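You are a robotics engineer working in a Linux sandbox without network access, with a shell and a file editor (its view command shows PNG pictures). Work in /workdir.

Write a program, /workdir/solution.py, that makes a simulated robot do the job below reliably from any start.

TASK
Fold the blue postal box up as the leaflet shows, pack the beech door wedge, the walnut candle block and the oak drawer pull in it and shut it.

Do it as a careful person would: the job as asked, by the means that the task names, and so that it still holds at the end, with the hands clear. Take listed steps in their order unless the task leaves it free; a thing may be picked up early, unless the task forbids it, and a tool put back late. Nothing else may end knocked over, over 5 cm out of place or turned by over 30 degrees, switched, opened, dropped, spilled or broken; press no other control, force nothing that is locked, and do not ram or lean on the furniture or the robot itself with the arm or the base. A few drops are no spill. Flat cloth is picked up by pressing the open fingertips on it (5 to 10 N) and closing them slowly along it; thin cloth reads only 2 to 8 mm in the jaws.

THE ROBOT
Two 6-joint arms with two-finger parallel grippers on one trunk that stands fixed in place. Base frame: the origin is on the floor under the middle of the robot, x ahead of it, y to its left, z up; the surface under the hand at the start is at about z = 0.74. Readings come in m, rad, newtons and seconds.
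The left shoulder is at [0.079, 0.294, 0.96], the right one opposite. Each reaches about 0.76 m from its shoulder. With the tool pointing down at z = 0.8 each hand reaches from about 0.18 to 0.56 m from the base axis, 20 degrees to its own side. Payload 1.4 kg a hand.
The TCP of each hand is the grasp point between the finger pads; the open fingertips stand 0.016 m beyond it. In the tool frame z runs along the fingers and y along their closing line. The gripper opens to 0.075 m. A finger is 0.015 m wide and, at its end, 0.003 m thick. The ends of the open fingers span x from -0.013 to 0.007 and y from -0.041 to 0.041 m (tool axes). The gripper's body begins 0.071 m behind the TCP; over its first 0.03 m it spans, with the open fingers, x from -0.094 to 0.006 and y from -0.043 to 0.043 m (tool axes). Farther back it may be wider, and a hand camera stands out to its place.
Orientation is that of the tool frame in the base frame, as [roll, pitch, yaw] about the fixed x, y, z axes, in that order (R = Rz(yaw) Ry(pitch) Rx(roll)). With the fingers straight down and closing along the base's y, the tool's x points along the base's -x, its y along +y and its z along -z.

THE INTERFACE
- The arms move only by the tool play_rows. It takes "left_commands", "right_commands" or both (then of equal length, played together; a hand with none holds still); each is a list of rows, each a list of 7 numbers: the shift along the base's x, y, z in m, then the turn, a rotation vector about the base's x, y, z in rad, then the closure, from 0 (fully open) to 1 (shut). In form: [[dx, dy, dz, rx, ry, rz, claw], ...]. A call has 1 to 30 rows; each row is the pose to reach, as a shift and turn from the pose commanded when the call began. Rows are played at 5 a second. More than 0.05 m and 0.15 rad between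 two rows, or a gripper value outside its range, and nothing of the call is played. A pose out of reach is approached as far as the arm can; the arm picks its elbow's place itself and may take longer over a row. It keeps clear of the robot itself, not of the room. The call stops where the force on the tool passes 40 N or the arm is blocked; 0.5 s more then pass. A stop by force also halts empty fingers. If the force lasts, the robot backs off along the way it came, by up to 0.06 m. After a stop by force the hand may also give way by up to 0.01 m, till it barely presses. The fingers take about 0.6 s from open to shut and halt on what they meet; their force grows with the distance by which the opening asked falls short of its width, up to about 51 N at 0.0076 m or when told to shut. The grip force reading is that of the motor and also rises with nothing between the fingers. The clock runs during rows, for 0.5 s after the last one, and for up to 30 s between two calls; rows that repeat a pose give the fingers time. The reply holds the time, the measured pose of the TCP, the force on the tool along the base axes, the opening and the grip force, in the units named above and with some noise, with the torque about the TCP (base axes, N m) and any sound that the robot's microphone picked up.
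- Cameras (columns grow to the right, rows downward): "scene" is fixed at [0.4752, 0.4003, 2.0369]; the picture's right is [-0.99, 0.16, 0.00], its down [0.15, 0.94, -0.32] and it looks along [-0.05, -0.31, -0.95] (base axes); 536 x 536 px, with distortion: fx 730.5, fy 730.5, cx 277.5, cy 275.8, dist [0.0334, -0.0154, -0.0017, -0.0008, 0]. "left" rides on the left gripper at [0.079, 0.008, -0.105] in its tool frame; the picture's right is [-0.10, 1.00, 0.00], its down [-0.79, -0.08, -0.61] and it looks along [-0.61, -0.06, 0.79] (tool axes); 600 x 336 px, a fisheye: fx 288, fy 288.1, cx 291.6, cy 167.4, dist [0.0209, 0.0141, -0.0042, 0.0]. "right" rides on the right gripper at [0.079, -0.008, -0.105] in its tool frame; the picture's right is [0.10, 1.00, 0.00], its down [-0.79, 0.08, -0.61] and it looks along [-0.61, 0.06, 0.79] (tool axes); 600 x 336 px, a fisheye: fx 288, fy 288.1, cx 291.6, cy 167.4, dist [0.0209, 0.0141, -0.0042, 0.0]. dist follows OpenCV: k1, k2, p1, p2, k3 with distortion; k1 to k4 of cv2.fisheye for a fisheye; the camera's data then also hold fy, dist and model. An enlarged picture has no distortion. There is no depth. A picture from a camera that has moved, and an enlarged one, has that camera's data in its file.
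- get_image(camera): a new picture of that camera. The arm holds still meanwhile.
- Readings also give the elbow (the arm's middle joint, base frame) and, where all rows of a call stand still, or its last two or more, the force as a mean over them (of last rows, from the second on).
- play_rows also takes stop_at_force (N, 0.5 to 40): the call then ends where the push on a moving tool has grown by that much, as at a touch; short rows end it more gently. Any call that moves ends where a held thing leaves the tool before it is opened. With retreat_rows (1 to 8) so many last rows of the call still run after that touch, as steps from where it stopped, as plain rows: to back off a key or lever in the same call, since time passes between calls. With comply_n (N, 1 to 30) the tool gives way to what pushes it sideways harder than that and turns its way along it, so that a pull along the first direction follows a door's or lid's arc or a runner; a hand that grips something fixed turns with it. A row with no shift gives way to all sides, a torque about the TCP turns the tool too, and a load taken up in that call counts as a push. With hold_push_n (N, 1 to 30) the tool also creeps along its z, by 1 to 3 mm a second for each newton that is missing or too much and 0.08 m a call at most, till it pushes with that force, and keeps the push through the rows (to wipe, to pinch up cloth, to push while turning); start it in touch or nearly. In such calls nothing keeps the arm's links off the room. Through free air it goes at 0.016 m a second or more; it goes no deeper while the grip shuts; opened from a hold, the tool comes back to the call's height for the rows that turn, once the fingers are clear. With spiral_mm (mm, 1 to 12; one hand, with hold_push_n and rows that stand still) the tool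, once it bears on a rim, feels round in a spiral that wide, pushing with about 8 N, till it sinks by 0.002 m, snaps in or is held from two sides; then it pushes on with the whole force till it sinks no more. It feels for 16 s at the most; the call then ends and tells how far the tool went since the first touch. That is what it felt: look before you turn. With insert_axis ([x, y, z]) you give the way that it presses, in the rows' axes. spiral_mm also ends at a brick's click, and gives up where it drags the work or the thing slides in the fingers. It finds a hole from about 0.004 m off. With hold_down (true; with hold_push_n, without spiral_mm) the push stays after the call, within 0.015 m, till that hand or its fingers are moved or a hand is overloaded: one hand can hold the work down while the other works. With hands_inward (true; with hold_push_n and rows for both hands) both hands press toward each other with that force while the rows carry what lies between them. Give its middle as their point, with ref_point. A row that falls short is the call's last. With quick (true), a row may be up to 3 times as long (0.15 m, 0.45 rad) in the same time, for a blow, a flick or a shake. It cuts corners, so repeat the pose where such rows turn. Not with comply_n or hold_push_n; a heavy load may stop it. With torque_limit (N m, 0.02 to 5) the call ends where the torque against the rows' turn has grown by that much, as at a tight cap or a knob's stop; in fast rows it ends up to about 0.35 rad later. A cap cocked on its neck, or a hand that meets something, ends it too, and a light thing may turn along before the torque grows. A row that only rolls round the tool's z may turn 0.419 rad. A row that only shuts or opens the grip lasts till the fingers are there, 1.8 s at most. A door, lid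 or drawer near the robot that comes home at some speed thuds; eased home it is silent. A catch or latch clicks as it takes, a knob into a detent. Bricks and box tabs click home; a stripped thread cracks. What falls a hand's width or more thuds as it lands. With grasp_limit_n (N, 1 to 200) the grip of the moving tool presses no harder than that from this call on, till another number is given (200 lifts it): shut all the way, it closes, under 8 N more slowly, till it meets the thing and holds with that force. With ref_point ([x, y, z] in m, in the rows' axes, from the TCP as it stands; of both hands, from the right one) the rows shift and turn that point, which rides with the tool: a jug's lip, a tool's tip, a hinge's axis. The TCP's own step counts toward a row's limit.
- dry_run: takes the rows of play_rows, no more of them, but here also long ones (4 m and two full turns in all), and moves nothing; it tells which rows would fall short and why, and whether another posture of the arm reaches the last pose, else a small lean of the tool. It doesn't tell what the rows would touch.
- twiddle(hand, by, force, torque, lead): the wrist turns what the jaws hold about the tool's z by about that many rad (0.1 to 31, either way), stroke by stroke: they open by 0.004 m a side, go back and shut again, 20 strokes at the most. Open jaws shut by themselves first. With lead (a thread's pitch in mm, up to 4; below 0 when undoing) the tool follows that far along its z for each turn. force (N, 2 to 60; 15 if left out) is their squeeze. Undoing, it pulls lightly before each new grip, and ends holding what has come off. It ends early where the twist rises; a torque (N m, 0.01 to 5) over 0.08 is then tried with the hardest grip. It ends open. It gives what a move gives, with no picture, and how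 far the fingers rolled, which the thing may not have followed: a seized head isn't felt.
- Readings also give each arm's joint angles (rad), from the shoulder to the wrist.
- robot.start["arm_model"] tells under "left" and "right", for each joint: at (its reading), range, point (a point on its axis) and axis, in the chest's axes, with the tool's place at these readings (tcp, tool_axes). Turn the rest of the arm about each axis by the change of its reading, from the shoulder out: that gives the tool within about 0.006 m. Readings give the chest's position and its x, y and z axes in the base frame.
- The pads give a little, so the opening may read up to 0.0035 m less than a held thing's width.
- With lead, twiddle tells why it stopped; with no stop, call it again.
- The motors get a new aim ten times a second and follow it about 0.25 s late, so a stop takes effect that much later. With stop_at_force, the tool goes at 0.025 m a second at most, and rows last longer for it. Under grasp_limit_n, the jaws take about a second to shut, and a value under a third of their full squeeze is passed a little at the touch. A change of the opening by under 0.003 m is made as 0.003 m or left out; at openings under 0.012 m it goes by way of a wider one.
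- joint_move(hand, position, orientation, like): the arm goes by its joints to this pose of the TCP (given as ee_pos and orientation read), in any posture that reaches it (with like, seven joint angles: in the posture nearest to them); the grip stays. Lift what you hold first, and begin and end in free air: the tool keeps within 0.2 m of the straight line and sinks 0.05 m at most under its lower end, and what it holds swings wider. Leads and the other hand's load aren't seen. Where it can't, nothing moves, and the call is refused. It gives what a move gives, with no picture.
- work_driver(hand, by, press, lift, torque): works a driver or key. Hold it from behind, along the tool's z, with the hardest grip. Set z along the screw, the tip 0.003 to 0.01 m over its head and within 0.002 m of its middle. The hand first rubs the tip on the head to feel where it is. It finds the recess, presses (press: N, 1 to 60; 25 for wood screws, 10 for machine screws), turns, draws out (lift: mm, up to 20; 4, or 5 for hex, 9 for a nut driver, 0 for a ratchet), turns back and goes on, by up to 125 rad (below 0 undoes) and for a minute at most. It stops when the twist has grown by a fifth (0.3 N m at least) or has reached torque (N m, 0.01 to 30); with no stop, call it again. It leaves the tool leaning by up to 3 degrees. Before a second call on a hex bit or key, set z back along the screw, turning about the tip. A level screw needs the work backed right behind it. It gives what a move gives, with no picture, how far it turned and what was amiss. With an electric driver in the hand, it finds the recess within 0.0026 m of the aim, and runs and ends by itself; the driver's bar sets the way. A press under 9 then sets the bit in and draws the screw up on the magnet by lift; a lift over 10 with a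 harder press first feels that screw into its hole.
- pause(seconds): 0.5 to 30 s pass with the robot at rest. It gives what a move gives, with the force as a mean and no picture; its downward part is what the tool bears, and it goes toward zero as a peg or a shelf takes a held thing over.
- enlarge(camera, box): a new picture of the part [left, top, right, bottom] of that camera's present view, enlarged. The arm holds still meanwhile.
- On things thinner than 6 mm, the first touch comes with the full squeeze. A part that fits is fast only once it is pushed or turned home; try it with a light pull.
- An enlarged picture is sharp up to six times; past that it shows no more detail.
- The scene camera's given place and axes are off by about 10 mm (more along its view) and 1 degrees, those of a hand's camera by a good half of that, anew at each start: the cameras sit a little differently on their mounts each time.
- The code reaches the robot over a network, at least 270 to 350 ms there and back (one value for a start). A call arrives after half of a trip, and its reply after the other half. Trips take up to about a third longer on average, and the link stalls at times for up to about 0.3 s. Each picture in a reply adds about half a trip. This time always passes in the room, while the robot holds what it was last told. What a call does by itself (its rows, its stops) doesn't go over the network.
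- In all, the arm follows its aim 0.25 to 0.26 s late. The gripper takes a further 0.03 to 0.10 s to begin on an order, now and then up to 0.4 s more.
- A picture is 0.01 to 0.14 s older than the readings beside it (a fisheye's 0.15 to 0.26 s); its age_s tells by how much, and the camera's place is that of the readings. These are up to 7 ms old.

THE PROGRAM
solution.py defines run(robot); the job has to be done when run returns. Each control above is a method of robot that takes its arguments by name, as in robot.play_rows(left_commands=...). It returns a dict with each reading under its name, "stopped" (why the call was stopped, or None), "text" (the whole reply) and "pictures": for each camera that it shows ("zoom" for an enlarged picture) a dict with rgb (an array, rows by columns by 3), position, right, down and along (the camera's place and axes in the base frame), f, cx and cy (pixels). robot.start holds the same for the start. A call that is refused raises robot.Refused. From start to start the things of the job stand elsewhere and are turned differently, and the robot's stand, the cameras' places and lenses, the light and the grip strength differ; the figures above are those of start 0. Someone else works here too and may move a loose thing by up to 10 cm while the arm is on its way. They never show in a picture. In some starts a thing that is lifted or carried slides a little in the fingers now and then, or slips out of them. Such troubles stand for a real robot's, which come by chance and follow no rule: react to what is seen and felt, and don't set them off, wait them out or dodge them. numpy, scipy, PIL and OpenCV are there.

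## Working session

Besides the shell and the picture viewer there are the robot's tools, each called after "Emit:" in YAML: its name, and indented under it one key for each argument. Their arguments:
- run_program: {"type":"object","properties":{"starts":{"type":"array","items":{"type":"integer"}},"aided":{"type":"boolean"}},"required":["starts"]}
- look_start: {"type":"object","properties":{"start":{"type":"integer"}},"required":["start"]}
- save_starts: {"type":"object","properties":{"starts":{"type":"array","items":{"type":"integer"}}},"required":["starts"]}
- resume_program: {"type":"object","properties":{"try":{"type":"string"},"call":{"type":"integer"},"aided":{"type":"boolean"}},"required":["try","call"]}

Start 0 reads:
t: 0.0
left_ee_pos: [0.3481, 0.1877, 0.9492]
left_orientation: [3.14, 0.002, 3.131]
left_force: [-0.3, -0.1, 0.5]
left_torque: [0.01, 0.01, -0.03]
left_grip_width: 0.075
left_grasp_force: 0.1
left_joint angles: [0.328, 0.304, 0.0, 1.595, 1.241, 1.573, 0.318]
left_elbow: [0.1541, 0.268, 1.212]
right_ee_pos: [0.2595, -0.0741, 0.9799]
right_orientation: [3.128, -0.003, -3.124]
right_force: [-1.2, -0.2, -0.2]
right_torque: [-0.01, 0.01, -0.01]
right_grip_width: 0.075
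right_grasp_force: 0.1
right_joint angles: [0.744, 0.223, 0.0, 1.578, 1.333, 1.559, 0.726]
right_elbow: [0.118, -0.247, 1.217]
chest position: [-0.0001, 0.0001, 0.96]
chest axes: [[1.0, -0.0002, 0.0], [0.0002, 1.0, 0.0], [0.0, 0.0, 1.0]]
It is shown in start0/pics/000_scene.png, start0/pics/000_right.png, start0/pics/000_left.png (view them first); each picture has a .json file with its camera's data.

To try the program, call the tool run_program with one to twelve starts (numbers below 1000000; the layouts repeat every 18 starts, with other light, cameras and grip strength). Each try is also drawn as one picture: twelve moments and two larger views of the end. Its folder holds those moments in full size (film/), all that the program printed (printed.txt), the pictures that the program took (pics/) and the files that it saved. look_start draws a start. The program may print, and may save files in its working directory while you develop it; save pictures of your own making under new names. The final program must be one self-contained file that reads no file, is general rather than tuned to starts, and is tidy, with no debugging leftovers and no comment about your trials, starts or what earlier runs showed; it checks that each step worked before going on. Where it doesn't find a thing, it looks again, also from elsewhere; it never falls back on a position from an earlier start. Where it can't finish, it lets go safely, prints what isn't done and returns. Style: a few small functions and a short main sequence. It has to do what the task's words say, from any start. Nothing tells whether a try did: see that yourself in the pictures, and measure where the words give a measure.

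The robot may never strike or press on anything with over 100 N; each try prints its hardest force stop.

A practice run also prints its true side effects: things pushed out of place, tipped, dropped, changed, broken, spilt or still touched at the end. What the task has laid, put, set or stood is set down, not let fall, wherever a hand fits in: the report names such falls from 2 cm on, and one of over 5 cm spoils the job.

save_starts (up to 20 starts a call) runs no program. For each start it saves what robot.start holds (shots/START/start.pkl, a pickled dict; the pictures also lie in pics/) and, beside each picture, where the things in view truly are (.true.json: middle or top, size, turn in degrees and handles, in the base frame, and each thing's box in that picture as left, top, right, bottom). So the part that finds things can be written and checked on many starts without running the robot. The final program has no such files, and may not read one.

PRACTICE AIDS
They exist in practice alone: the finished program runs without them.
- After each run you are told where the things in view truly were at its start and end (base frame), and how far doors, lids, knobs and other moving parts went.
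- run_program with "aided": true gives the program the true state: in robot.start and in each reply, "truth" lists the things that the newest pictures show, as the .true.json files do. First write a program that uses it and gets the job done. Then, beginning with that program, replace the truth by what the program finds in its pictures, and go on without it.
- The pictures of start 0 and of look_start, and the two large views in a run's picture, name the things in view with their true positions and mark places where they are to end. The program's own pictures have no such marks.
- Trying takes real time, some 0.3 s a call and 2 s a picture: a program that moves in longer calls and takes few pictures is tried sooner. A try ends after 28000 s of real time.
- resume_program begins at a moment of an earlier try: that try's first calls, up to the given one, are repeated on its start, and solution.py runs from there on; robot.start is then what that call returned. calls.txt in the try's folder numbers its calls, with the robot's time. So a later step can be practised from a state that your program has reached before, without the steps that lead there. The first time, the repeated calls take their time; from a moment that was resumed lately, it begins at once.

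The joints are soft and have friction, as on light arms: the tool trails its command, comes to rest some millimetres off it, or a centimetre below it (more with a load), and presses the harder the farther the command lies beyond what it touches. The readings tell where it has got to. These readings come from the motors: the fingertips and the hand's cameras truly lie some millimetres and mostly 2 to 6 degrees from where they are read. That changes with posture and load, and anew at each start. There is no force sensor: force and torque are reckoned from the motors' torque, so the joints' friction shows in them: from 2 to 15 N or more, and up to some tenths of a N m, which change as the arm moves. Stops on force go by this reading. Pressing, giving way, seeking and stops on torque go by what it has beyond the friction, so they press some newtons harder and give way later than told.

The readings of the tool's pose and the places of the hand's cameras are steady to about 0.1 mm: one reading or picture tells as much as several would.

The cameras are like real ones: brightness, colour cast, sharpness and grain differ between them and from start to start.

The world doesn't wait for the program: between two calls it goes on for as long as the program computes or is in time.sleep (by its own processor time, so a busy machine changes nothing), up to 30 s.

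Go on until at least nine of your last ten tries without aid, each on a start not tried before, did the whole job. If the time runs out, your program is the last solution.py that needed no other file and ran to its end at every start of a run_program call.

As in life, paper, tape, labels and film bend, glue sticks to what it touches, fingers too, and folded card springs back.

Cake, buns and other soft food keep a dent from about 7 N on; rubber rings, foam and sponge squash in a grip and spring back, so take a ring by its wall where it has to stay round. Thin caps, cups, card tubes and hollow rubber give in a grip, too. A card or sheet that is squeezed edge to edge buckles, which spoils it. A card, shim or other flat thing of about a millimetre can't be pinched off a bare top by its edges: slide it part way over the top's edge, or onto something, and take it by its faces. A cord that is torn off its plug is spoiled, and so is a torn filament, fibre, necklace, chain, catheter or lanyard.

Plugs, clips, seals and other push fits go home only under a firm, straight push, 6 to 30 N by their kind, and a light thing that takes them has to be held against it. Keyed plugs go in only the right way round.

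```bash
cd /workdir; ls -laR . | head -50; cat start0/pics/*.json; nproc; free -g; python3 -V; pip list 2>/dev/null
```

```text
.:
total 16
drwxr-xr-x  4 agent agent 4096 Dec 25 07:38 .
drwxr-xr-x 22 root  root  4096 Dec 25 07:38 ..
drwxr-xr-x  2 agent agent 4096 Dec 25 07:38 pics
drwxr-xr-x  3 agent agent 4096 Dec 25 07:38 start0

./pics:
total 8
drwxr-xr-x 2 agent agent 4096 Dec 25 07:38 .
drwxr-xr-x 4 agent agent 4096 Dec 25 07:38 ..

./start0:
total 12
drwxr-xr-x 3 agent agent 4096 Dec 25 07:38 .
drwxr-xr-x 4 agent agent 4096 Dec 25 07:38 ..
drwxr-xr-x 2 agent agent 4096 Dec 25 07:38 pics

./start0/pics:
total 1024
drwxr-xr-x 2 agent agent   4096 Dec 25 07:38 .
drwxr-xr-x 3 agent agent   4096 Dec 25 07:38 ..
-rw-r--r-- 1 agent agent    270 Jan  1  1970 000_left.json
-rw-r--r-- 1 agent agent 266135 Jan  1  1970 000_left.png
-rw-r--r-- 1 agent agent    270 Jan  1  1970 000_right.json
-rw-r--r-- 1 agent agent 304447 Jan  1  1970 000_right.png
-rw-r--r-- 1 agent agent    278 Jan  1  1970 000_scene.json
-rw-r--r-- 1 agent agent 452685 Jan  1  1970 000_scene.png
{"position": [0.269, 0.1965, 1.0537], "right": [0.1089, 0.994, 0.0019], "down": [0.7847, -0.0871, 0.6138], "along": [0.6104, -0.0653, -0.7894], "f": 288.0, "cx": 291.6, "cy": 167.4, "fy": 288.1, "dist": [0.0209, 0.0141, -0.0042, 0.0], "model": "fisheye", "age_s": 0.184}{"position": [0.1801, -0.0855, 1.0844], "right": [-0.1136, 0.9934, 0.0146], "down": [0.788, 0.0812, 0.6103], "along": [0.6052, 0.0809, -0.792], "f": 288.0, "cx": 291.6, "cy": 167.4, "fy": 288.1, "dist": [0.0209, 0.0141, -0.0042, 0.0], "model": "fisheye", "age_s": 0.163}{"position": [0.4752, 0.4003, 2.0369], "right": [-0.9871, 0.1604, 0.0], "down": [0.1521, 0.9362, -0.3169], "along": [-0.0508, -0.3128, -0.9485], "f": 730.5, "cx": 277.5, "cy": 275.8,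 "fy": 730.5, "dist": [0.0334, -0.0154, -0.0017, -0.0008, 0], "model": "radial", "age_s": 0.053}2
               total        used        free      shared  buff/cache   available
Mem:               3           0           3           0           0           3
Swap:              0           0           0
Python 3.13.15
```

View /workdir/start0/pics/000_scene.png

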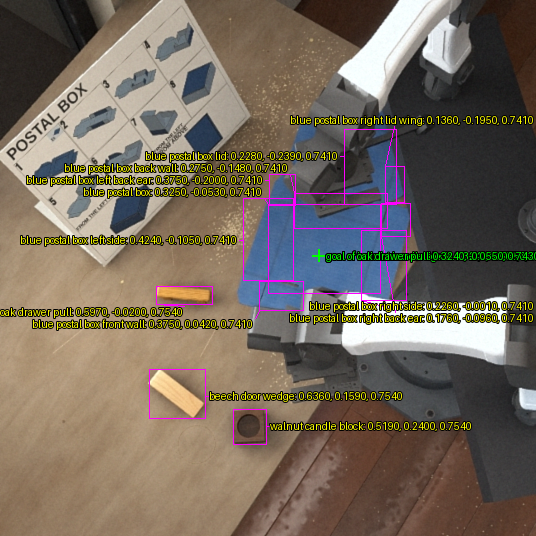

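View /workdir/start0/pics/000_right.png

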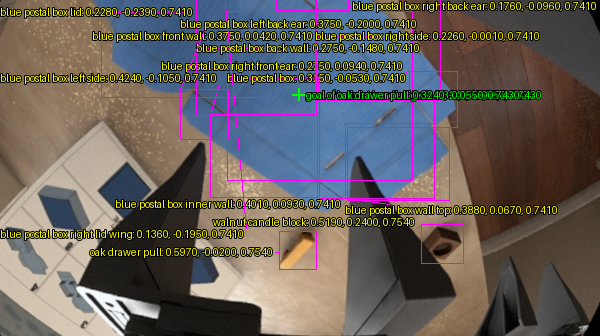

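View /workdir/start0/pics/000_left.png

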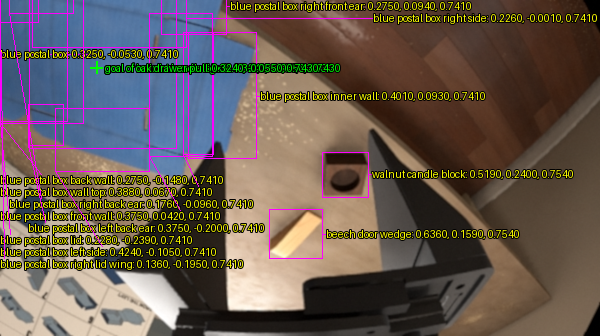

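Emit:
save_starts:
  starts: [0,1,2,3,4,5,6,7,8,9,10,11,12,13,14,15,16,17]

```text
shots/0: start.pkl, pics/000_scene.true.json, pics/000_right.true.json, pics/000_left.true.json
shots/1: start.pkl, pics/000_scene.true.json, pics/000_right.true.json, pics/000_left.true.json
shots/2: start.pkl, pics/000_scene.true.json, pics/000_right.true.json, pics/000_left.true.json
shots/3: start.pkl, pics/000_scene.true.json, pics/000_right.true.json, pics/000_left.true.json
shots/4: start.pkl, pics/000_scene.true.json, pics/000_right.true.json, pics/000_left.true.json
shots/5: start.pkl, pics/000_scene.true.json, pics/000_right.true.json, pics/000_left.true.json
shots/6: start.pkl, pics/000_scene.true.json, pics/000_right.true.json, pics/000_left.true.json
shots/7: start.pkl, pics/000_scene.true.json, pics/000_right.true.json, pics/000_left.true.json
shots/8: start.pkl, pics/000_scene.true.json, pics/000_right.true.json, pics/000_left.true.json
shots/9: start.pkl, pics/000_scene.true.json, pics/000_right.true.json, pics/000_left.true.json
shots/10: start.pkl, pics/000_scene.true.json, pics/000_right.true.json, pics/000_left.true.json
shots/11: start.pkl, pics/000_scene.true.json, pics/000_right.true.json, pics/000_left.true.json
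shots/12: start.pkl, pics/000_scene.true.json, pics/000_right.true.json, pics/000_left.true.json
shots/13: start.pkl, pics/000_scene.true.json, pics/000_right.true.json, pics/000_left.true.json
shots/14: start.pkl, pics/000_scene.true.json, pics/000_right.true.json, pics/000_left.true.json
shots/15: start.pkl, pics/000_scene.true.json, pics/000_right.true.json, pics/000_left.true.json
shots/16: start.pkl, pics/000_scene.true.json, pics/000_right.true.json, pics/000_left.true.json
shots/17: start.pkl, pics/000_scene.true.json, pics/000_right.true.json, pics/000_left.true.json
```

```bash
cd /workdir; ls -R shots/0; cat shots/0/pics/000_scene.true.json; python3 -c "
import pickle
d=pickle.load(open('shots/0/start.pkl','rb'))
for k,v in d.items():
    if k=='pictures':
        for c,p in v.items(): print(c,{a:(b if a!='rgb' else b.shape) for a,b in p.items()})
    else: print(k,':',v)
"; python3 -c "
import numpy, scipy, cv2, PIL; print(numpy.__version__, scipy.__version__, cv2.__version__, PIL.__version__)
try:
    import matplotlib; print('mpl')
except Exception as e: print(e)
try:
    import mujoco; print('mujoco')
except Exception as e: print(e)
"; which gcc g++
```

```text
shots/0:
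pics
start.pkl

shots/0/pics:
000_left.json
000_left.png
000_left.true.json
000_right.json
000_right.png
000_right.true.json
000_scene.json
000_scene.png
000_scene.true.json
{"time_s": 0.0, "things": [{"name": "blue postal box", "centre": [0.325, -0.053, 0.741], "size": [0.173, 0.163, 0.003], "yaw": 152.0, "tilt": 0, "foot_top_z": [0.74, 0.743], "box": [268, 204, 380, 293]}, {"name": "beech door wedge", "centre": [0.636, 0.159, 0.754], "size": [0.1, 0.032, 0.028], "yaw": 133.0, "tilt": 0, "foot_top_z": [0.74, 0.768], "box": [149, 369, 205, 418]}, {"name": "blue postal box inside", "top": [0.324, -0.055, 0.743], "size": [0.146, 0.126], "yaw": 152.0}, {"name": "walnut candle block", "centre": [0.519, 0.24, 0.754], "size": [0.054, 0.054, 0.028], "yaw": -7.0, "tilt": 0, "foot_top_z": [0.74, 0.768], "box": [233, 409, 266, 444]}, {"name": "oak drawer pull", "centre": [0.597, -0.02, 0.754], "size": [0.1, 0.022, 0.028], "yaw": 164.0, "tilt": 0, "foot_top_z": [0.74, 0.768], "box": [156, 286, 212, 304]}, {"name": "blue postal box inner wall", "centre": [0.401, 0.093, 0.741], "handles": [[0.409, 0.108, 0.741]], "moves": "turns", "axis": [0.89, -0.46, 0.0], "pivot": [0.39, 0.07, 0.741], "now": -0.0, "shut_open": [90.0, 0.0]}, {"name": "blue postal box right front ear", "centre": [0.275, 0.094, 0.741], "handles": [[0.29, 0.112, 0.741]], "moves": "turns", "axis": [0.89, -0.46, 0.0], "pivot": [0.261, 0.068, 0.741], "now": -0.0, "shut_open": [90.0, 0.0]}, {"name": "blue postal box back wall", "centre": [0.275, -0.148, 0.741], "moves": "turns", "axis": [-0.89, 0.46, 0.0], "pivot": [0.287, -0.126, 0.741], "now": -0.0, "shut_open": [90.0, 0.0], "box": [294, 193, 387, 228]}, {"name": "blue postal box wall top", "centre": [0.388, 0.067, 0.741], "moves": "turns", "axis": [0.89, -0.46, 0.0], "pivot":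 [0.386, 0.064, 0.741], "now": -0.0, "shut_open": [90.0, 0.0]}, {"name": "blue postal box right back ear", "centre": [0.176, -0.096, 0.741], "handles": [[0.17, -0.118, 0.741]], "moves": "turns", "axis": [-0.89, 0.46, 0.0], "pivot": [0.189, -0.07, 0.741], "now": 0.0, "shut_open": [90.0, 0.0], "box": [381, 203, 410, 236]}, {"name": "blue postal box right side", "centre": [0.226, -0.001, 0.741], "moves": "turns", "axis": [0.46, 0.89, 0.0], "pivot": [0.248, -0.013, 0.741], "now": -0.0, "shut_open": [90.0, 0.0], "box": [361, 230, 406, 300]}, {"name": "blue postal box front wall", "centre": [0.375, 0.042, 0.741], "moves": "turns", "axis": [0.89, -0.46, 0.0], "pivot": [0.363, 0.019, 0.741], "now": -0.0, "shut_open": [90.0, 0.0], "box": [259, 281, 303, 310]}, {"name": "blue postal box left back ear", "centre": [0.375, -0.2, 0.741], "handles": [[0.356, -0.215, 0.741]], "moves": "turns", "axis": [-0.89, 0.46, 0.0], "pivot": [0.389, -0.175, 0.741], "now": 0.0, "shut_open": [90.0, 0.0], "box": [269, 174, 295, 205]}, {"name": "blue postal box lid", "centre": [0.228, -0.239, 0.741], "moves": "turns", "axis": [-0.89, 0.46, 0.0], "pivot": [0.264, -0.171, 0.741], "now": 0.0, "shut_open": [90.0, 0.0], "box": [344, 129, 396, 204]}, {"name": "blue postal box left side", "centre": [0.424, -0.105, 0.741], "moves": "turns", "axis": [-0.46, -0.89, 0.0], "pivot": [0.402, -0.093, 0.741], "now": 0.0, "shut_open": [90.0, 0.0], "box": [243, 198, 293, 280]}, {"name": "blue postal box right lid wing", "centre": [0.136, -0.195, 0.741], "handles": [[0.117, -0.198, 0.741]], "moves": "turns", "axis": [0.46, 0.89, 0.0], "pivot": [0.155, -0.201, 0.741], "now": 0.0, "shut_open": [90.0, 0.0], "box": [385, 166, 404, 202]}]}stopped : None
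text : t: 0.0
left_ee_pos: [0.3481, 0.1877, 0.9492]
left_orientation: [3.14, 0.002, 3.131]
left_force: [-0.3, -0.1, 0.5]
left_torque: [0.01, 0.01, -0.03]
left_grip_width: 0.075
left_grasp_force: 0.1
left_joint angles: [0.328, 0.304, 0.0, 1.595, 1.241, 1.573, 0.318]
left_elbow: [0.1541, 0.268, 1.212]
right_ee_pos: [0.2595, -0.0741, 0.9799]
right_orientation: [3.128, -0.003, -3.124]
right_force: [-1.2, -0.2, -0.2]
right_torque: [-0.01, 0.01, -0.01]
right_grip_width: 0.075
right_grasp_force: 0.1
right_joint angles: [0.744, 0.223, 0.0, 1.578, 1.333, 1.559, 0.726]
right_elbow: [0.118, -0.247, 1.217]
chest position: [-0.0001, 0.0001, 0.96]
chest axes: [[1.0, -0.0002, 0.0], [0.0002, 1.0, 0.0], [0.0, 0.0, 1.0]]
t : 0.0
left_ee_pos : [0.3481, 0.1877, 0.9492]
left_orientation : [3.14, 0.002, 3.131]
left_force : [-0.3, -0.1, 0.5]
left_torque : [0.01, 0.01, -0.03]
left_grip_width : 0.075
left_grasp_force : 0.1
left_joint angles : [0.328, 0.304, 0.0, 1.595, 1.241, 1.573, 0.318]
left_elbow : [0.1541, 0.268, 1.212]
right_ee_pos : [0.2595, -0.0741, 0.9799]
right_orientation : [3.128, -0.003, -3.124]
right_force : [-1.2, -0.2, -0.2]
right_torque : [-0.01, 0.01, -0.01]
right_grip_width : 0.075
right_grasp_force : 0.1
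right_joint angles : [0.744, 0.223, 0.0, 1.578, 1.333, 1.559, 0.726]
right_elbow : [0.118, -0.247, 1.217]
chest position : [-0.0001, 0.0001, 0.96]
chest axes : [[1.0, -0.0002, 0.0], [0.0002, 1.0, 0.0], [0.0, 0.0, 1.0]]
scene {'position': array([0.4752, 0.4003, 2.0369]), 'right': array([-0.9871,  0.1604,  0.    ]), 'down': array([ 0.1521,  0.9362, -0.3169]), 'along': array([-0.0508, -0.3128, -0.9485]), 'f': 730.5, 'cx': 277.5, 'cy': 275.8, 'fy': 730.5, 'dist': array([ 0.0334, -0.0154, -0.0017, -0.0008,  0.    ]), 'model': 'radial', 'age_s': 0.053, 'rgb': (536, 536, 3)}
right {'position': array([ 0.1801, -0.0855,  1.0844]), 'right': array([-0.1136,  0.9934,  0.0146]), 'down': array([0.788 , 0.0812, 0.6103]), 'along': array([ 0.6052,  0.0809, -0.792 ]), 'f': 288.0, 'cx': 291.6, 'cy': 167.4, 'fy': 288.1, 'dist': array([ 0.0209,  0.0141, -0.0042,  0.    ]), 'model': 'fisheye', 'age_s': 0.163, 'rgb': (336, 600, 3)}
left {'position': array([0.269 , 0.1965, 1.0537]), 'right': array([0.1089, 0.994 , 0.0019]), 'down': array([ 0.7847, -0.0871,  0.6138]), 'along': array([ 0.6104, -0.0653, -0.7894]), 'f': 288.0, 'cx': 291.6, 'cy': 167.4, 'fy': 288.1, 'dist': array([ 0.0209,  0.0141, -0.0042,  0.    ]), 'model': 'fisheye', 'age_s': 0.184, 'rgb': (336, 600, 3)}
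arm_model : {'left': {'at': [0.3283, 0.30386, 0.0, 1.59541, 1.24075, 1.57307, 0.31748], 'range': [[-2.58309, 3.01942], [-1.53589, 2.05949], [0.0, 0.0], [0.03491, 3.05433], [-1.53589, 1.53589], [0.03491, 3.10669], [-2.05949, 2.05949]], 'point': [[0.06, 0.3, -0.0409], [0.0789, 0.2935, 0.0], [0.0789, 0.2935, 0.0], [0.1537, 0.2681, 0.2519], [0.3915, 0.1871, 0.2297], [0.429, 0.1743, 0.1557], [0.3917, 0.1871, 0.1204]], 'axis': [[0.0, 0.0, -1.0], [0.3224, 0.9466, 0.0], [0.0, 0.0, 0.0], [0.3224, 0.9466, 0.0], [0.3224, 0.9466, 0.0], [0.9466, -0.3224, 0.0016], [-0.0022, -0.0017, 1.0]], 'slides': [False, False, False, False, False, False, False], 'tcp': [0.348, 0.1878, -0.0107], 'tool_axes': [[-0.9999, 0.0107, -0.0022], [0.0107, 0.9999, 0.0017], [0.0022, 0.0017, -1.0]]}, 'right': {'at': [0.74281, 0.22375, 0.0, 1.57743, 1.33361, 1.55788, 0.72606], 'range': [[-2.58309, 3.01942], [-1.53589, 2.05949], [0.0, 0.0], [0.03491, 3.05433], [-1.53589, 1.53589], [0.03491, 3.10669], [-2.05949, 2.05949]], 'point': [[0.06, -0.3, -0.0409], [0.0747, -0.2865, 0.0], [0.0747, -0.2865, 0.0], [0.1179, -0.2468, 0.2574], [0.3036, -0.0762, 0.2599], [0.3331, -0.0492, 0.1862], [0.3039, -0.0754, 0.1506]], 'axis': [[0.0, 0.0, 1.0], [-0.6764, 0.7365, 0.0], [0.0, 0.0, 0.0], [-0.6764, 0.7365, 0.0], [-0.6764, 0.7365, 0.0], [-0.7365, -0.6764, -0.0069], [-0.0037, 0.0142, -0.9999]], 'slides': [False, False, False, False, False, False, False], 'tcp': [0.2594, -0.0743, 0.0198], 'tool_axes': [[-0.9999, -0.0169, 0.0035], [-0.0169, 0.9998, 0.0143], [-0.0037, 0.0142, -0.9999]]}}
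2.3.5 1.16.1 4.12.0 12.3.0
No module named 'matplotlib'
mujocowhich: no gcc in (/usr/local/sbin:/usr/local/bin:/usr/sbin:/usr/bin:/sbin:/bin)
which: no g++ in (/usr/local/sbin:/usr/local/bin:/usr/sbin:/usr/bin:/sbin:/bin)
```

```bash
cd /workdir; mkdir -p my; python3 -c "
import pickle, numpy as np, cv2
for b in range(2):
    ims=[pickle.load(open(f'shots/{i}/start.pkl','rb'))['pictures']['scene']['rgb'] for i in range(b*9,b*9+9)]
    ims=[cv2.putText(np.ascontiguousarray(im),str(b*9+i),(10,30),0,1,(255,255,0),2) for i,im in enumerate(ims)]
    m=np.vstack([np.hstack(ims[r*3:r*3+3]) for r in range(3)])
    cv2.imwrite(f'my/mont{b}.png',m[...,::-1])
"
```

```text
(no output)
```

View /workdir/my/mont0.png

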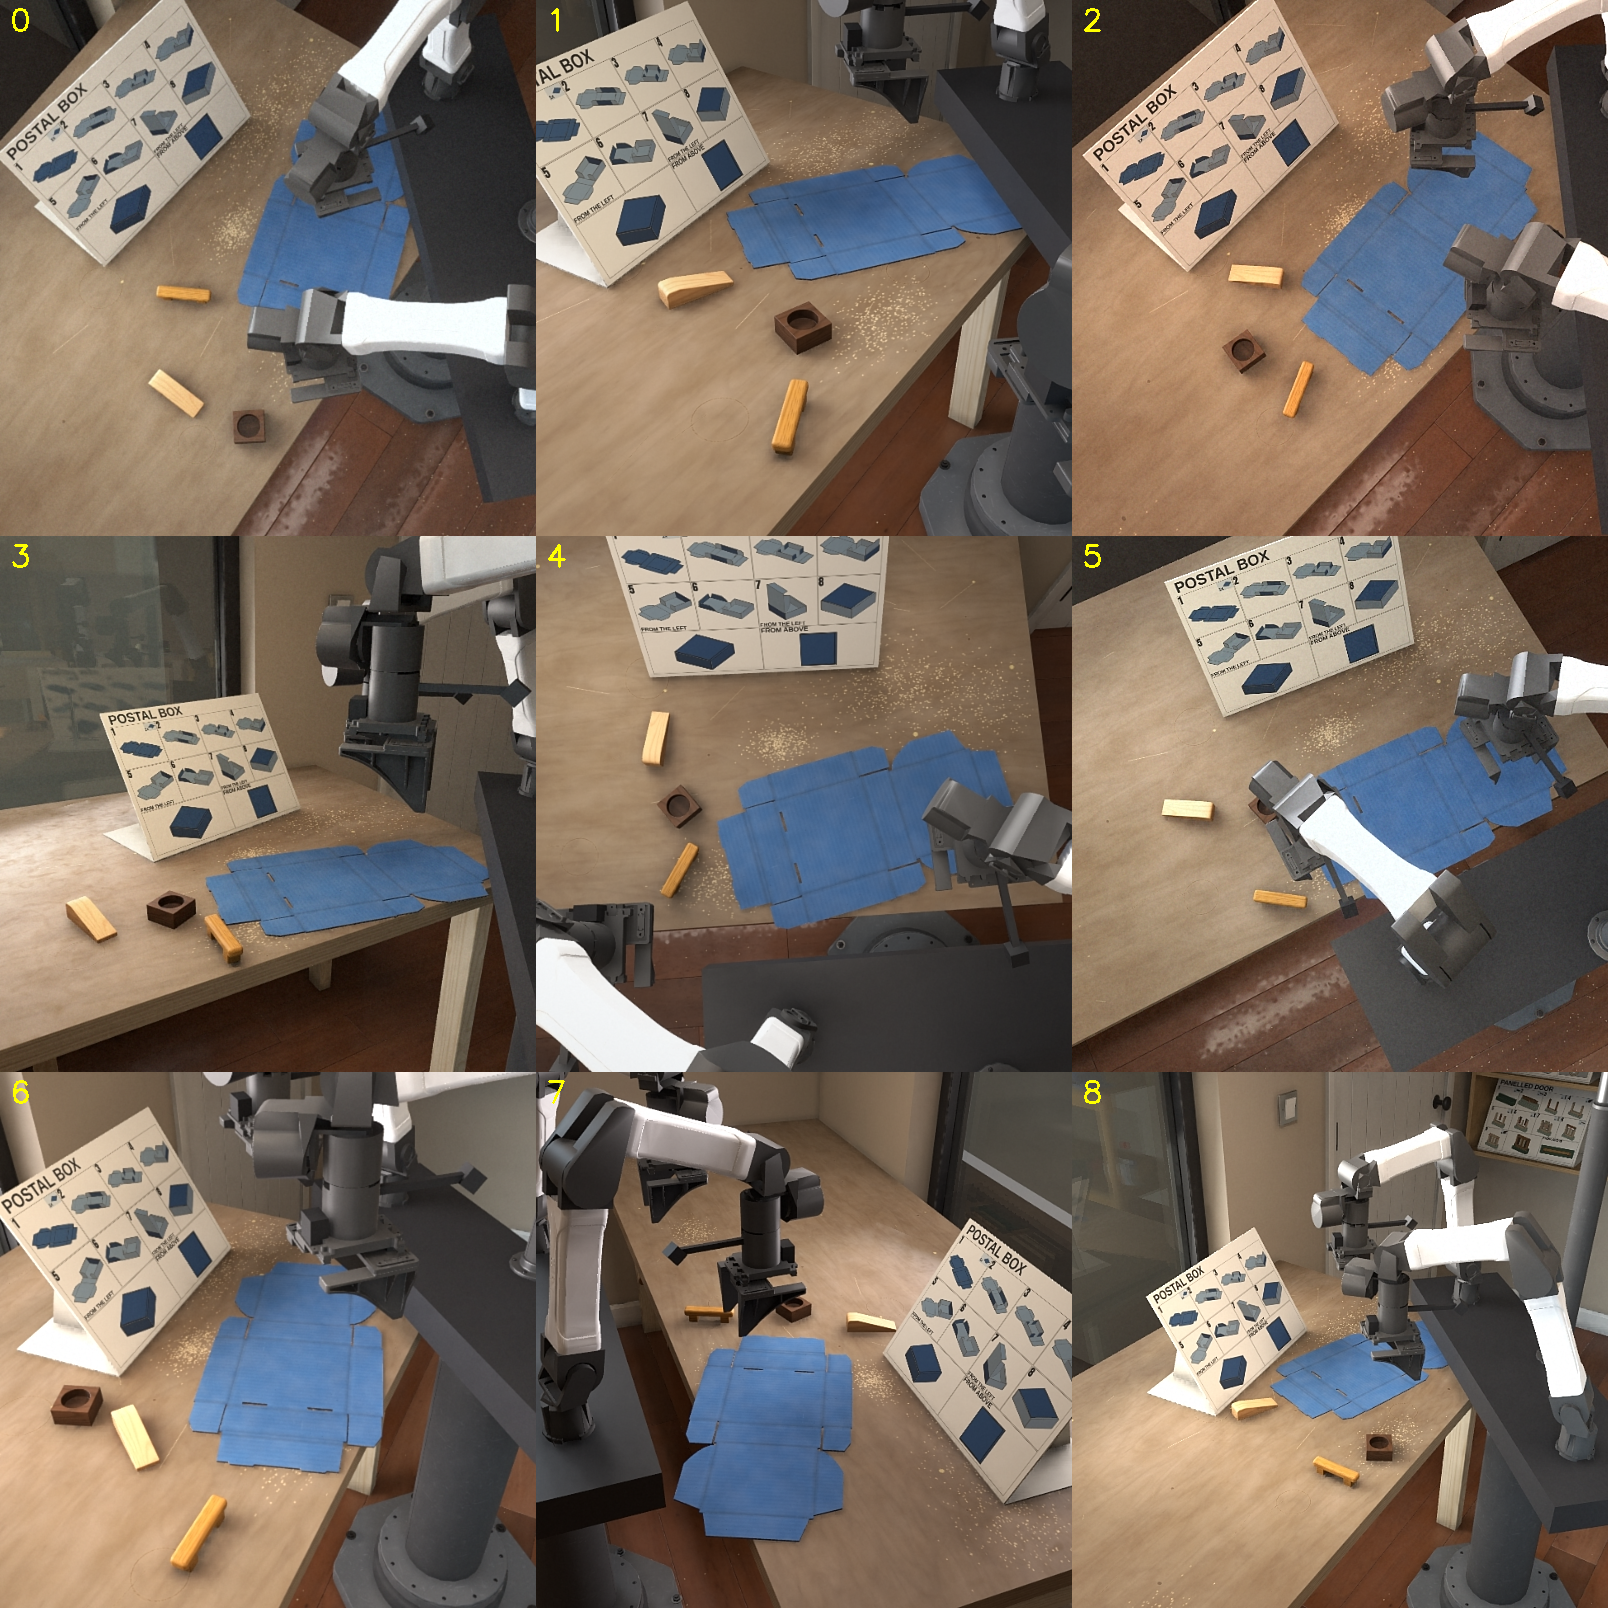

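View /workdir/my/mont1.png

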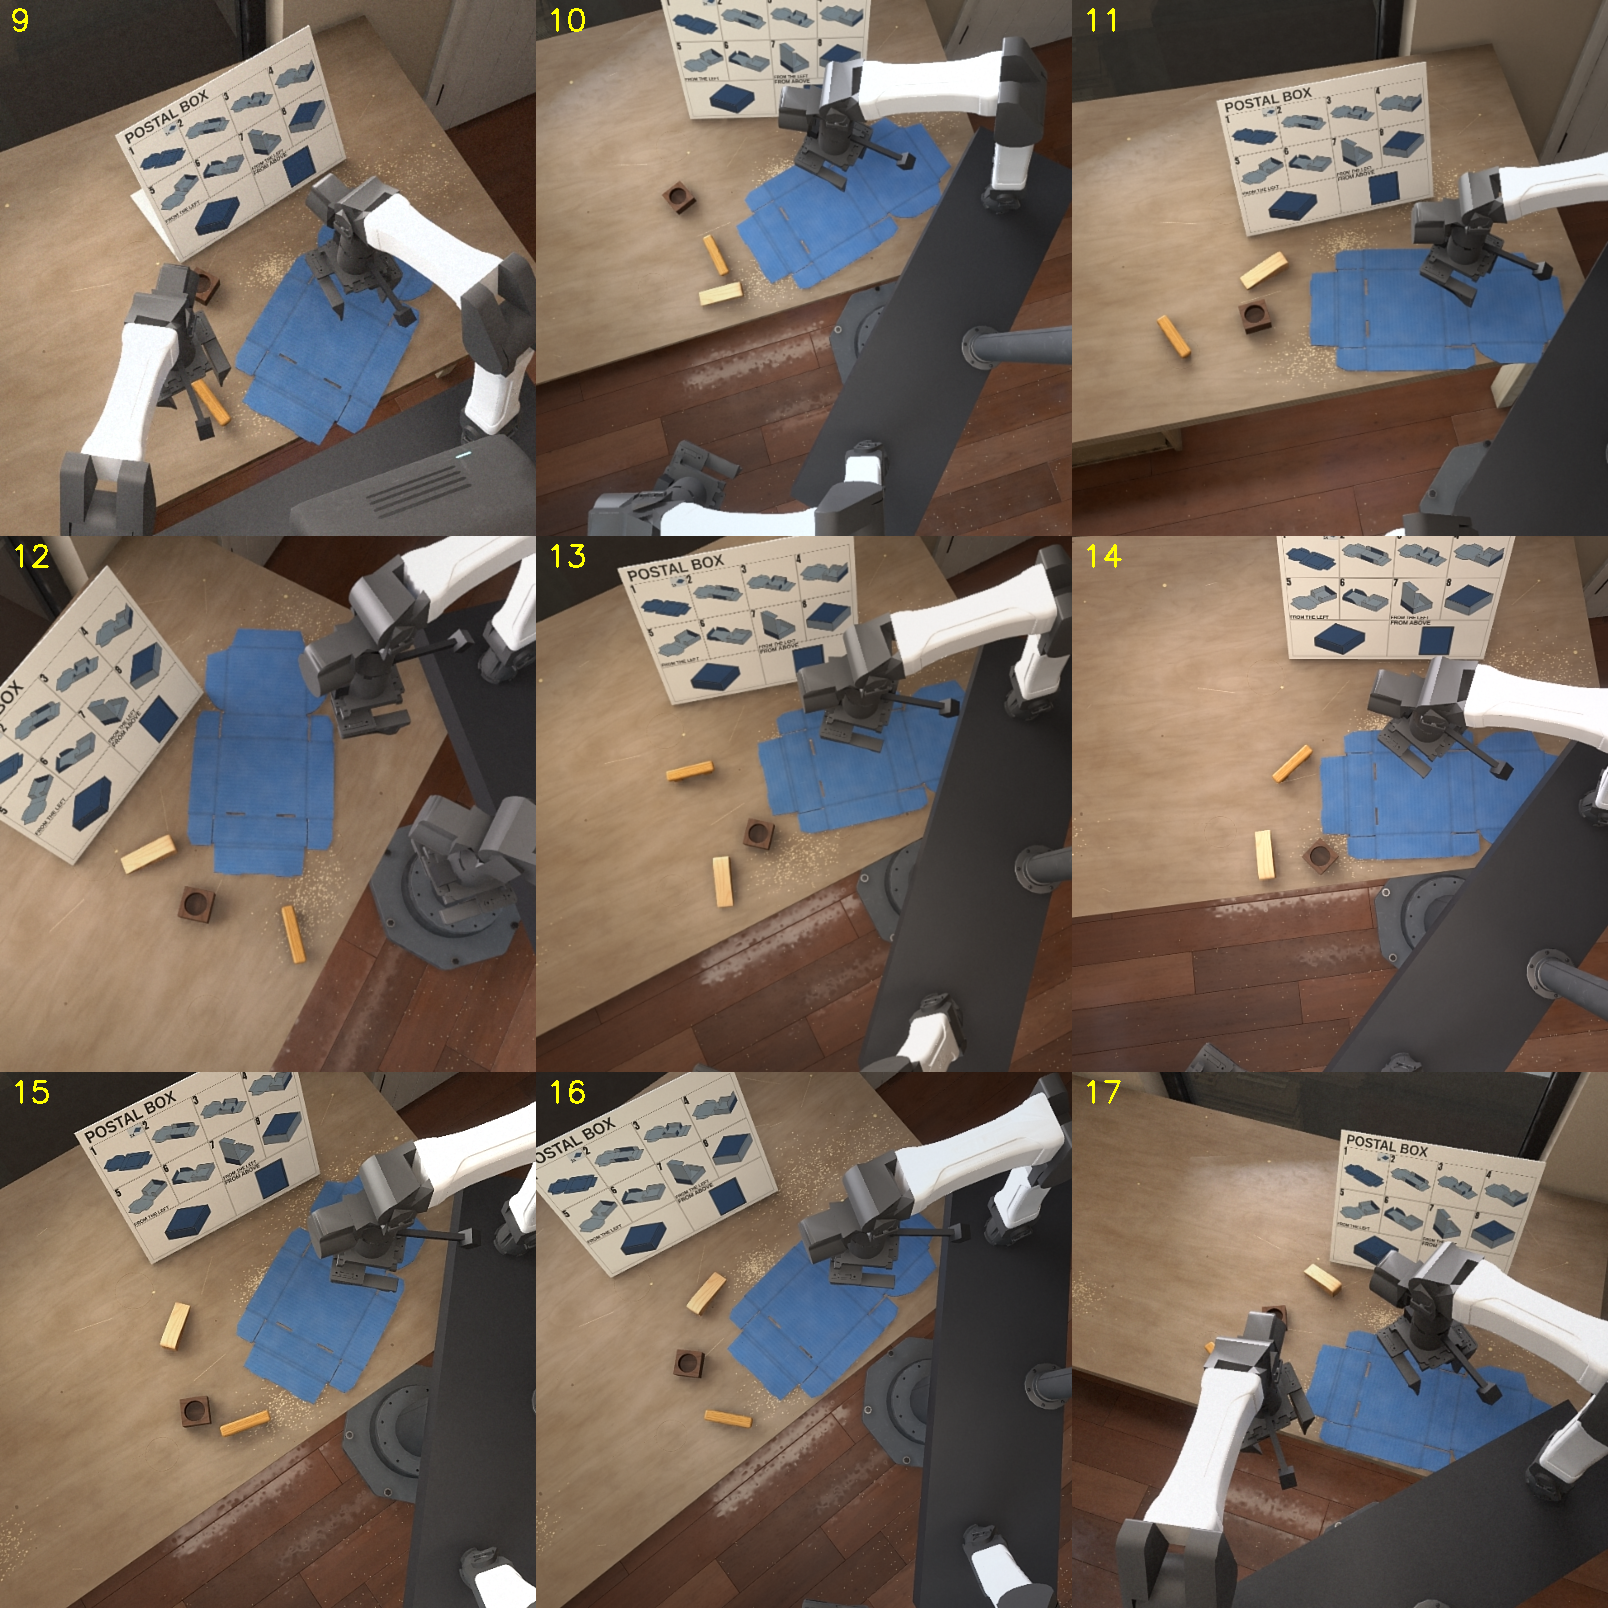

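```bash
cd /workdir; cat > my/tab.py <<'E'
import json,pickle,numpy as np
for i in range(18):
    T={}
    for c in ['left','right','scene']:
        for t in json.load(open(f'shots/{i}/pics/000_{c}.true.json'))['things']: T[t['name']]=t
    d=pickle.load(open(f'shots/{i}/start.pkl','rb'))
    b=T['blue postal box']
    print(i,b['centre'],b['size'],b['yaw'],'|',[(n.split()[0],T[n]['centre'][:2],T[n]['size'],T[n]['yaw']) for n in ['beech door wedge','walnut candle block','oak drawer pull'] if n in T], 'cam',d['pictures']['scene']['position'], d['pictures']['scene']['f'], d['left_ee_pos'], d['right_ee_pos'])
    if i in (1,7,4):
        c=np.array(b['centre']); 
        ax=np.array(T['blue postal box front wall']['axis']); 
        a=np.radians(b['yaw']); u=np.array([np.cos(a),np.sin(a),0]); v=np.array([-np.sin(a),np.cos(a),0])
        R=np.array([u,v,[0,0,1]])
        for n,t in T.items():
            if 'pivot' in t:
                print('   ',n,'c',np.round(R@(np.array(t['centre'])-c),3),'piv',np.round(R@(np.array(t['pivot'])-c),3),'ax',np.round(R@t['axis'],2),'h',[np.round(R@(np.array(h)-c),3) for h in t.get('handles',[])],t['now'],t['shut_open'])
E
python3 my/tab.py
cat > solution.py <<'E'
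import numpy as np, cv2
def run(robot):
    print([a for a in dir(robot) if not a.startswith('_')])
    for box in [[60,20,210,130],[200,20,350,130],[60,0,360,150]]:
        r=robot.enlarge(camera='scene',box=box)
        print(r['text'], r['pictures']['zoom']['rgb'].shape)
    r=robot.enlarge(camera='scene',box=[170,170,500,420])
    r=robot.enlarge(camera='scene',box=[170,240,310,400])
    r=robot.enlarge(camera='scene',box=[310,180,450,320])
    print({k:v for k,v in r['pictures']['zoom'].items() if k!='rgb'})
E
```

```text
0 [0.325, -0.053, 0.741] [0.173, 0.163, 0.003] 152.0 | [('beech', [0.636, 0.159], [0.1, 0.032, 0.028], 133.0), ('walnut', [0.519, 0.24], [0.054, 0.054, 0.028], -7.0), ('oak', [0.597, -0.02], [0.1, 0.022, 0.028], 164.0)] cam [0.4752 0.4003 2.0369] 730.5 [0.3481, 0.1877, 0.9492] [0.2595, -0.0741, 0.9799]
1 [0.38, -0.143, 0.741] [0.173, 0.163, 0.003] 101.0 | [('beech', [0.633, 0.01], [0.1, 0.032, 0.028], -156.0), ('walnut', [0.5, 0.126], [0.054, 0.054, 0.028], -155.0), ('oak', [0.536, 0.276], [0.1, 0.022, 0.028], -110.0)] cam [0.5932 0.8081 1.3618] 719.9 [0.326, 0.5193, 0.9522] [0.3141, -0.1076, 0.9501]
    blue postal box back wall c [0.    0.107 0.   ] piv [0.001 0.081 0.   ] ax [ 1.   -0.01  0.  ] h [] -0.0 [90.0, 0.0]
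    blue postal box right back ear c [0.112 0.106 0.   ] piv [0.113 0.078 0.   ] ax [ 1.   -0.01  0.  ] h [array([0.108, 0.128, 0.   ])] 0.0 [90.0, 0.0]
    blue postal box right side c [ 0.112 -0.     0.   ] piv [ 0.086 -0.001  0.   ] ax [-0.01 -1.    0.  ] h [] 0.0 [90.0, 0.0]
    blue postal box lid c [0.002 0.209 0.   ] piv [0.001 0.132 0.   ] ax [ 1.   -0.01  0.  ] h [] 0.0 [90.0, 0.0]
    blue postal box right lid wing c [0.103 0.212 0.   ] piv [0.083 0.209 0.   ] ax [-0.01 -1.    0.  ] h [array([0.119, 0.223, 0.   ])] 0.0 [90.0, 0.0]
    blue postal box left back ear c [-0.111  0.108  0.   ] piv [-0.112  0.079  0.   ] ax [ 1.   -0.01  0.  ] h [array([-0.101,  0.13 ,  0.   ])] 0.0 [90.0, 0.0]
    blue postal box left side c [-0.112  0.001  0.   ] piv [-0.086  0.001  0.   ] ax [0.01 1.   0.  ] h [] 0.0 [90.0, 0.0]
    blue postal box front wall c [-0.001 -0.107  0.   ] piv [-0.001 -0.081  0.   ] ax [-1.    0.01  0.  ] h [] -0.0 [90.0, 0.0]
    blue postal box right front ear c [ 0.111 -0.108  0.   ] piv [ 0.112 -0.079  0.   ] ax [-1.    0.01  0.  ] h [array([ 0.107, -0.131,  0.   ])] -0.0 [90.0, 0.0]
    blue postal box wall top c [-0.001 -0.136  0.   ] piv [-0.001 -0.132  0.   ] ax [-1.    0.01  0.  ] h [] -0.0 [90.0, 0.0]
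    blue postal box left lid wing c [-0.1    0.213  0.   ] piv [-0.08  0.21  0.  ] ax [0.01 1.   0.  ] h [array([-0.115,  0.225,  0.   ])] 0.0 [90.0, 0.0]
2 [0.459, -0.03, 0.741] [0.173, 0.163, 0.003] 140.0 | [('beech', [0.726, -0.023], [0.1, 0.032, 0.028], -10.0), ('walnut', [0.742, 0.121], [0.054, 0.054, 0.028], -53.0), ('oak', [0.644, 0.191], [0.1, 0.022, 0.028], -111.0)] cam [0.543  0.4321 2.0102] 730.5 [0.3043, 0.1434, 0.9997] [0.3588, -0.162, 0.9499]
3 [0.441, -0.014, 0.741] [0.173, 0.163, 0.003] 124.0 | [('beech', [0.748, 0.218], [0.1, 0.032, 0.028], 150.0), ('walnut', [0.643, 0.159], [0.054, 0.054, 0.028], 165.0), ('oak', [0.536, 0.213], [0.1, 0.022, 0.028], -47.0)] cam [0.2913 0.8155 1.1933] 540.1 [0.2845, 0.1755, 0.9947] [0.3205, -0.0834, 0.9503]
4 [0.365, 0.217, 0.741] [0.173, 0.163, 0.003] -168.0 | [('beech', [0.561, 0.518], [0.1, 0.032, 0.028], -9.0), ('walnut', [0.432, 0.48], [0.054, 0.054, 0.028], -143.0), ('oak', [0.32, 0.482], [0.1, 0.022, 0.028], -32.0)] cam [0.2639 0.2622 1.7632] 575.3 [0.1601, 0.548, 0.9756] [0.2682, 0.032, 0.9514]Traceback (most recent call last):
  File "/workdir/my/tab.py", line 11, in <module>
    ax=np.array(T['blue postal box front wall']['axis']);
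                ~^^^^^^^^^^^^^^^^^^^^^^^^^^^^^^
KeyError: 'blue postal box front wall'
```

Emit:
run_program:
  starts: [4]
  aided: true

```text
start 4: the program ran to its end; ended at 4 s after 6 calls; force stops 0; side effects: none; picture: runs/002_start4/film.png
truly, at the start (base frame, m): blue postal box middle [0.365, 0.217, 0.741], turned -168.0 degrees; beech door wedge middle [0.561, 0.518, 0.754], turned -9.0 degrees; blue postal box inside top [0.365, 0.215, 0.743], turned -168.0 degrees; walnut candle block middle [0.432, 0.48, 0.754], turned -143.0 degrees; oak drawer pull middle [0.32, 0.482, 0.754], turned -32.0 degrees; blue postal box right back ear middle [0.278, 0.088, 0.741], turned to 0.0 degrees (shut 90.0, open 0.0); blue postal box right lid wing middle [0.311, -0.013, 0.741], turned to 0.0 degrees (shut 90.0, open 0.0); blue postal box lid middle [0.41, 0.012, 0.741], turned to 0.0 degrees (shut 90.0, open 0.0); blue postal box back wall middle [0.388, 0.112, 0.741], turned to -0.0 degrees (shut 90.0, open 0.0); blue postal box right side middle [0.255, 0.193, 0.741], turned to -0.0 degrees (shut 90.0, open 0.0); blue postal box lid flap middle [0.43, -0.083, 0.741], turned to 0.0 degrees (shut 90.0, open 0.0); blue postal box inner wall middle [0.33, 0.377, 0.741], turned to -0.0 degrees (shut 90.0, open 0.0); blue postal box left lid wing middle [0.51, 0.031, 0.741], turned to 0.0 degrees (shut 90.0, open 0.0); blue postal box left back ear middle [0.497, 0.136, 0.741], turned to 0.0 degrees (shut 90.0, open 0.0); blue postal box right front ear middle [0.233, 0.298, 0.741], turned to -0.0 degrees (shut 90.0, open 0.0); blue postal box wall top middle [0.336, 0.35, 0.741], turned to -0.0 degrees (shut 90.0, open 0.0)
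truly, at the end (base frame, m): blue postal box middle [0.365, 0.217, 0.741], turned -168.0 degrees; beech door wedge middle [0.561, 0.518, 0.754], turned -9.0 degrees; blue postal box inside top [0.365, 0.215, 0.743], turned -168.0 degrees; walnut candle block middle [0.432, 0.48, 0.754], turned -143.0 degrees; oak drawer pull middle [0.32, 0.482, 0.754], turned -32.0 degrees; blue postal box right back ear middle [0.278, 0.088, 0.741], turned to 0.0 degrees (shut 90.0, open 0.0); blue postal box right lid wing middle [0.311, -0.013, 0.741], turned to 0.0 degrees (shut 90.0, open 0.0); blue postal box lid middle [0.41, 0.012, 0.741], turned to 0.0 degrees (shut 90.0, open 0.0); blue postal box back wall middle [0.388, 0.112, 0.741], turned to -0.0 degrees (shut 90.0, open 0.0); blue postal box right side middle [0.255, 0.193, 0.741], turned to -0.0 degrees (shut 90.0, open 0.0); blue postal box lid flap middle [0.43, -0.083, 0.741], turned to 0.0 degrees (shut 90.0, open 0.0); blue postal box inner wall middle [0.33, 0.377, 0.741], turned to -0.0 degrees (shut 90.0, open 0.0); blue postal box left lid wing middle [0.51, 0.031, 0.741], turned to 0.0 degrees (shut 90.0, open 0.0); blue postal box left back ear middle [0.497, 0.136, 0.741], turned to 0.0 degrees (shut 90.0, open 0.0); blue postal box right front ear middle [0.233, 0.298, 0.741], turned to -0.0 degrees (shut 90.0, open 0.0); blue postal box wall top middle [0.336, 0.35, 0.741], turned to -0.0 degrees (shut 90.0, open 0.0)
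truly, parts that move: blue postal box right back ear turns from 90 (shut) to 0 (open) degrees: 0 at the start, 0 to 0 on the way, 0 at the end; blue postal box right lid wing turns from 90 (shut) to 0 (open) degrees: 0 at the start, 0 to 0 on the way, 0 at the end; blue postal box lid turns from 90 (shut) to 0 (open) degrees: 0 at the start, 0 to 0 on the way, 0 at the end; blue postal box back wall turns from 90 (shut) to 0 (open) degrees: -0 at the start, -0 to -0 on the way, -0 at the end; blue postal box right side turns from 90 (shut) to 0 (open) degrees: -0 at the start, -0 to -0 on the way, -0 at the end; blue postal box lid flap turns from 90 (shut) to 0 (open) degrees: 0 at the start, 0 to 0 on the way, 0 at the end; blue postal box inner wall turns from 90 (shut) to 0 (open) degrees: -0 at the start, -0 to -0 on the way, -0 at the end; blue postal box left lid wing turns from 90 (shut) to 0 (open) degrees: 0 at the start, 0 to 0 on the way, 0 at the end
['Refused', 'start']
3.60 times; it has an f, cx and cy of its own (536, 536, 3)
3.58 times; it has an f, cx and cy of its own (536, 536, 3)
1.80 times; it has an f, cx and cy of its own (536, 536, 3)
{'position': array([0.2639, 0.2622, 1.7632]), 'right': array([-0.0639, -0.998 ,  0.    ]), 'down': array([-0.9891,  0.0634, -0.1326]), 'along': array([ 0.1323, -0.0085, -0.9912]), 'f': 2205.3, 'cx': -124.2, 'cy': 366.5, 'age_s': 0.09}
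```

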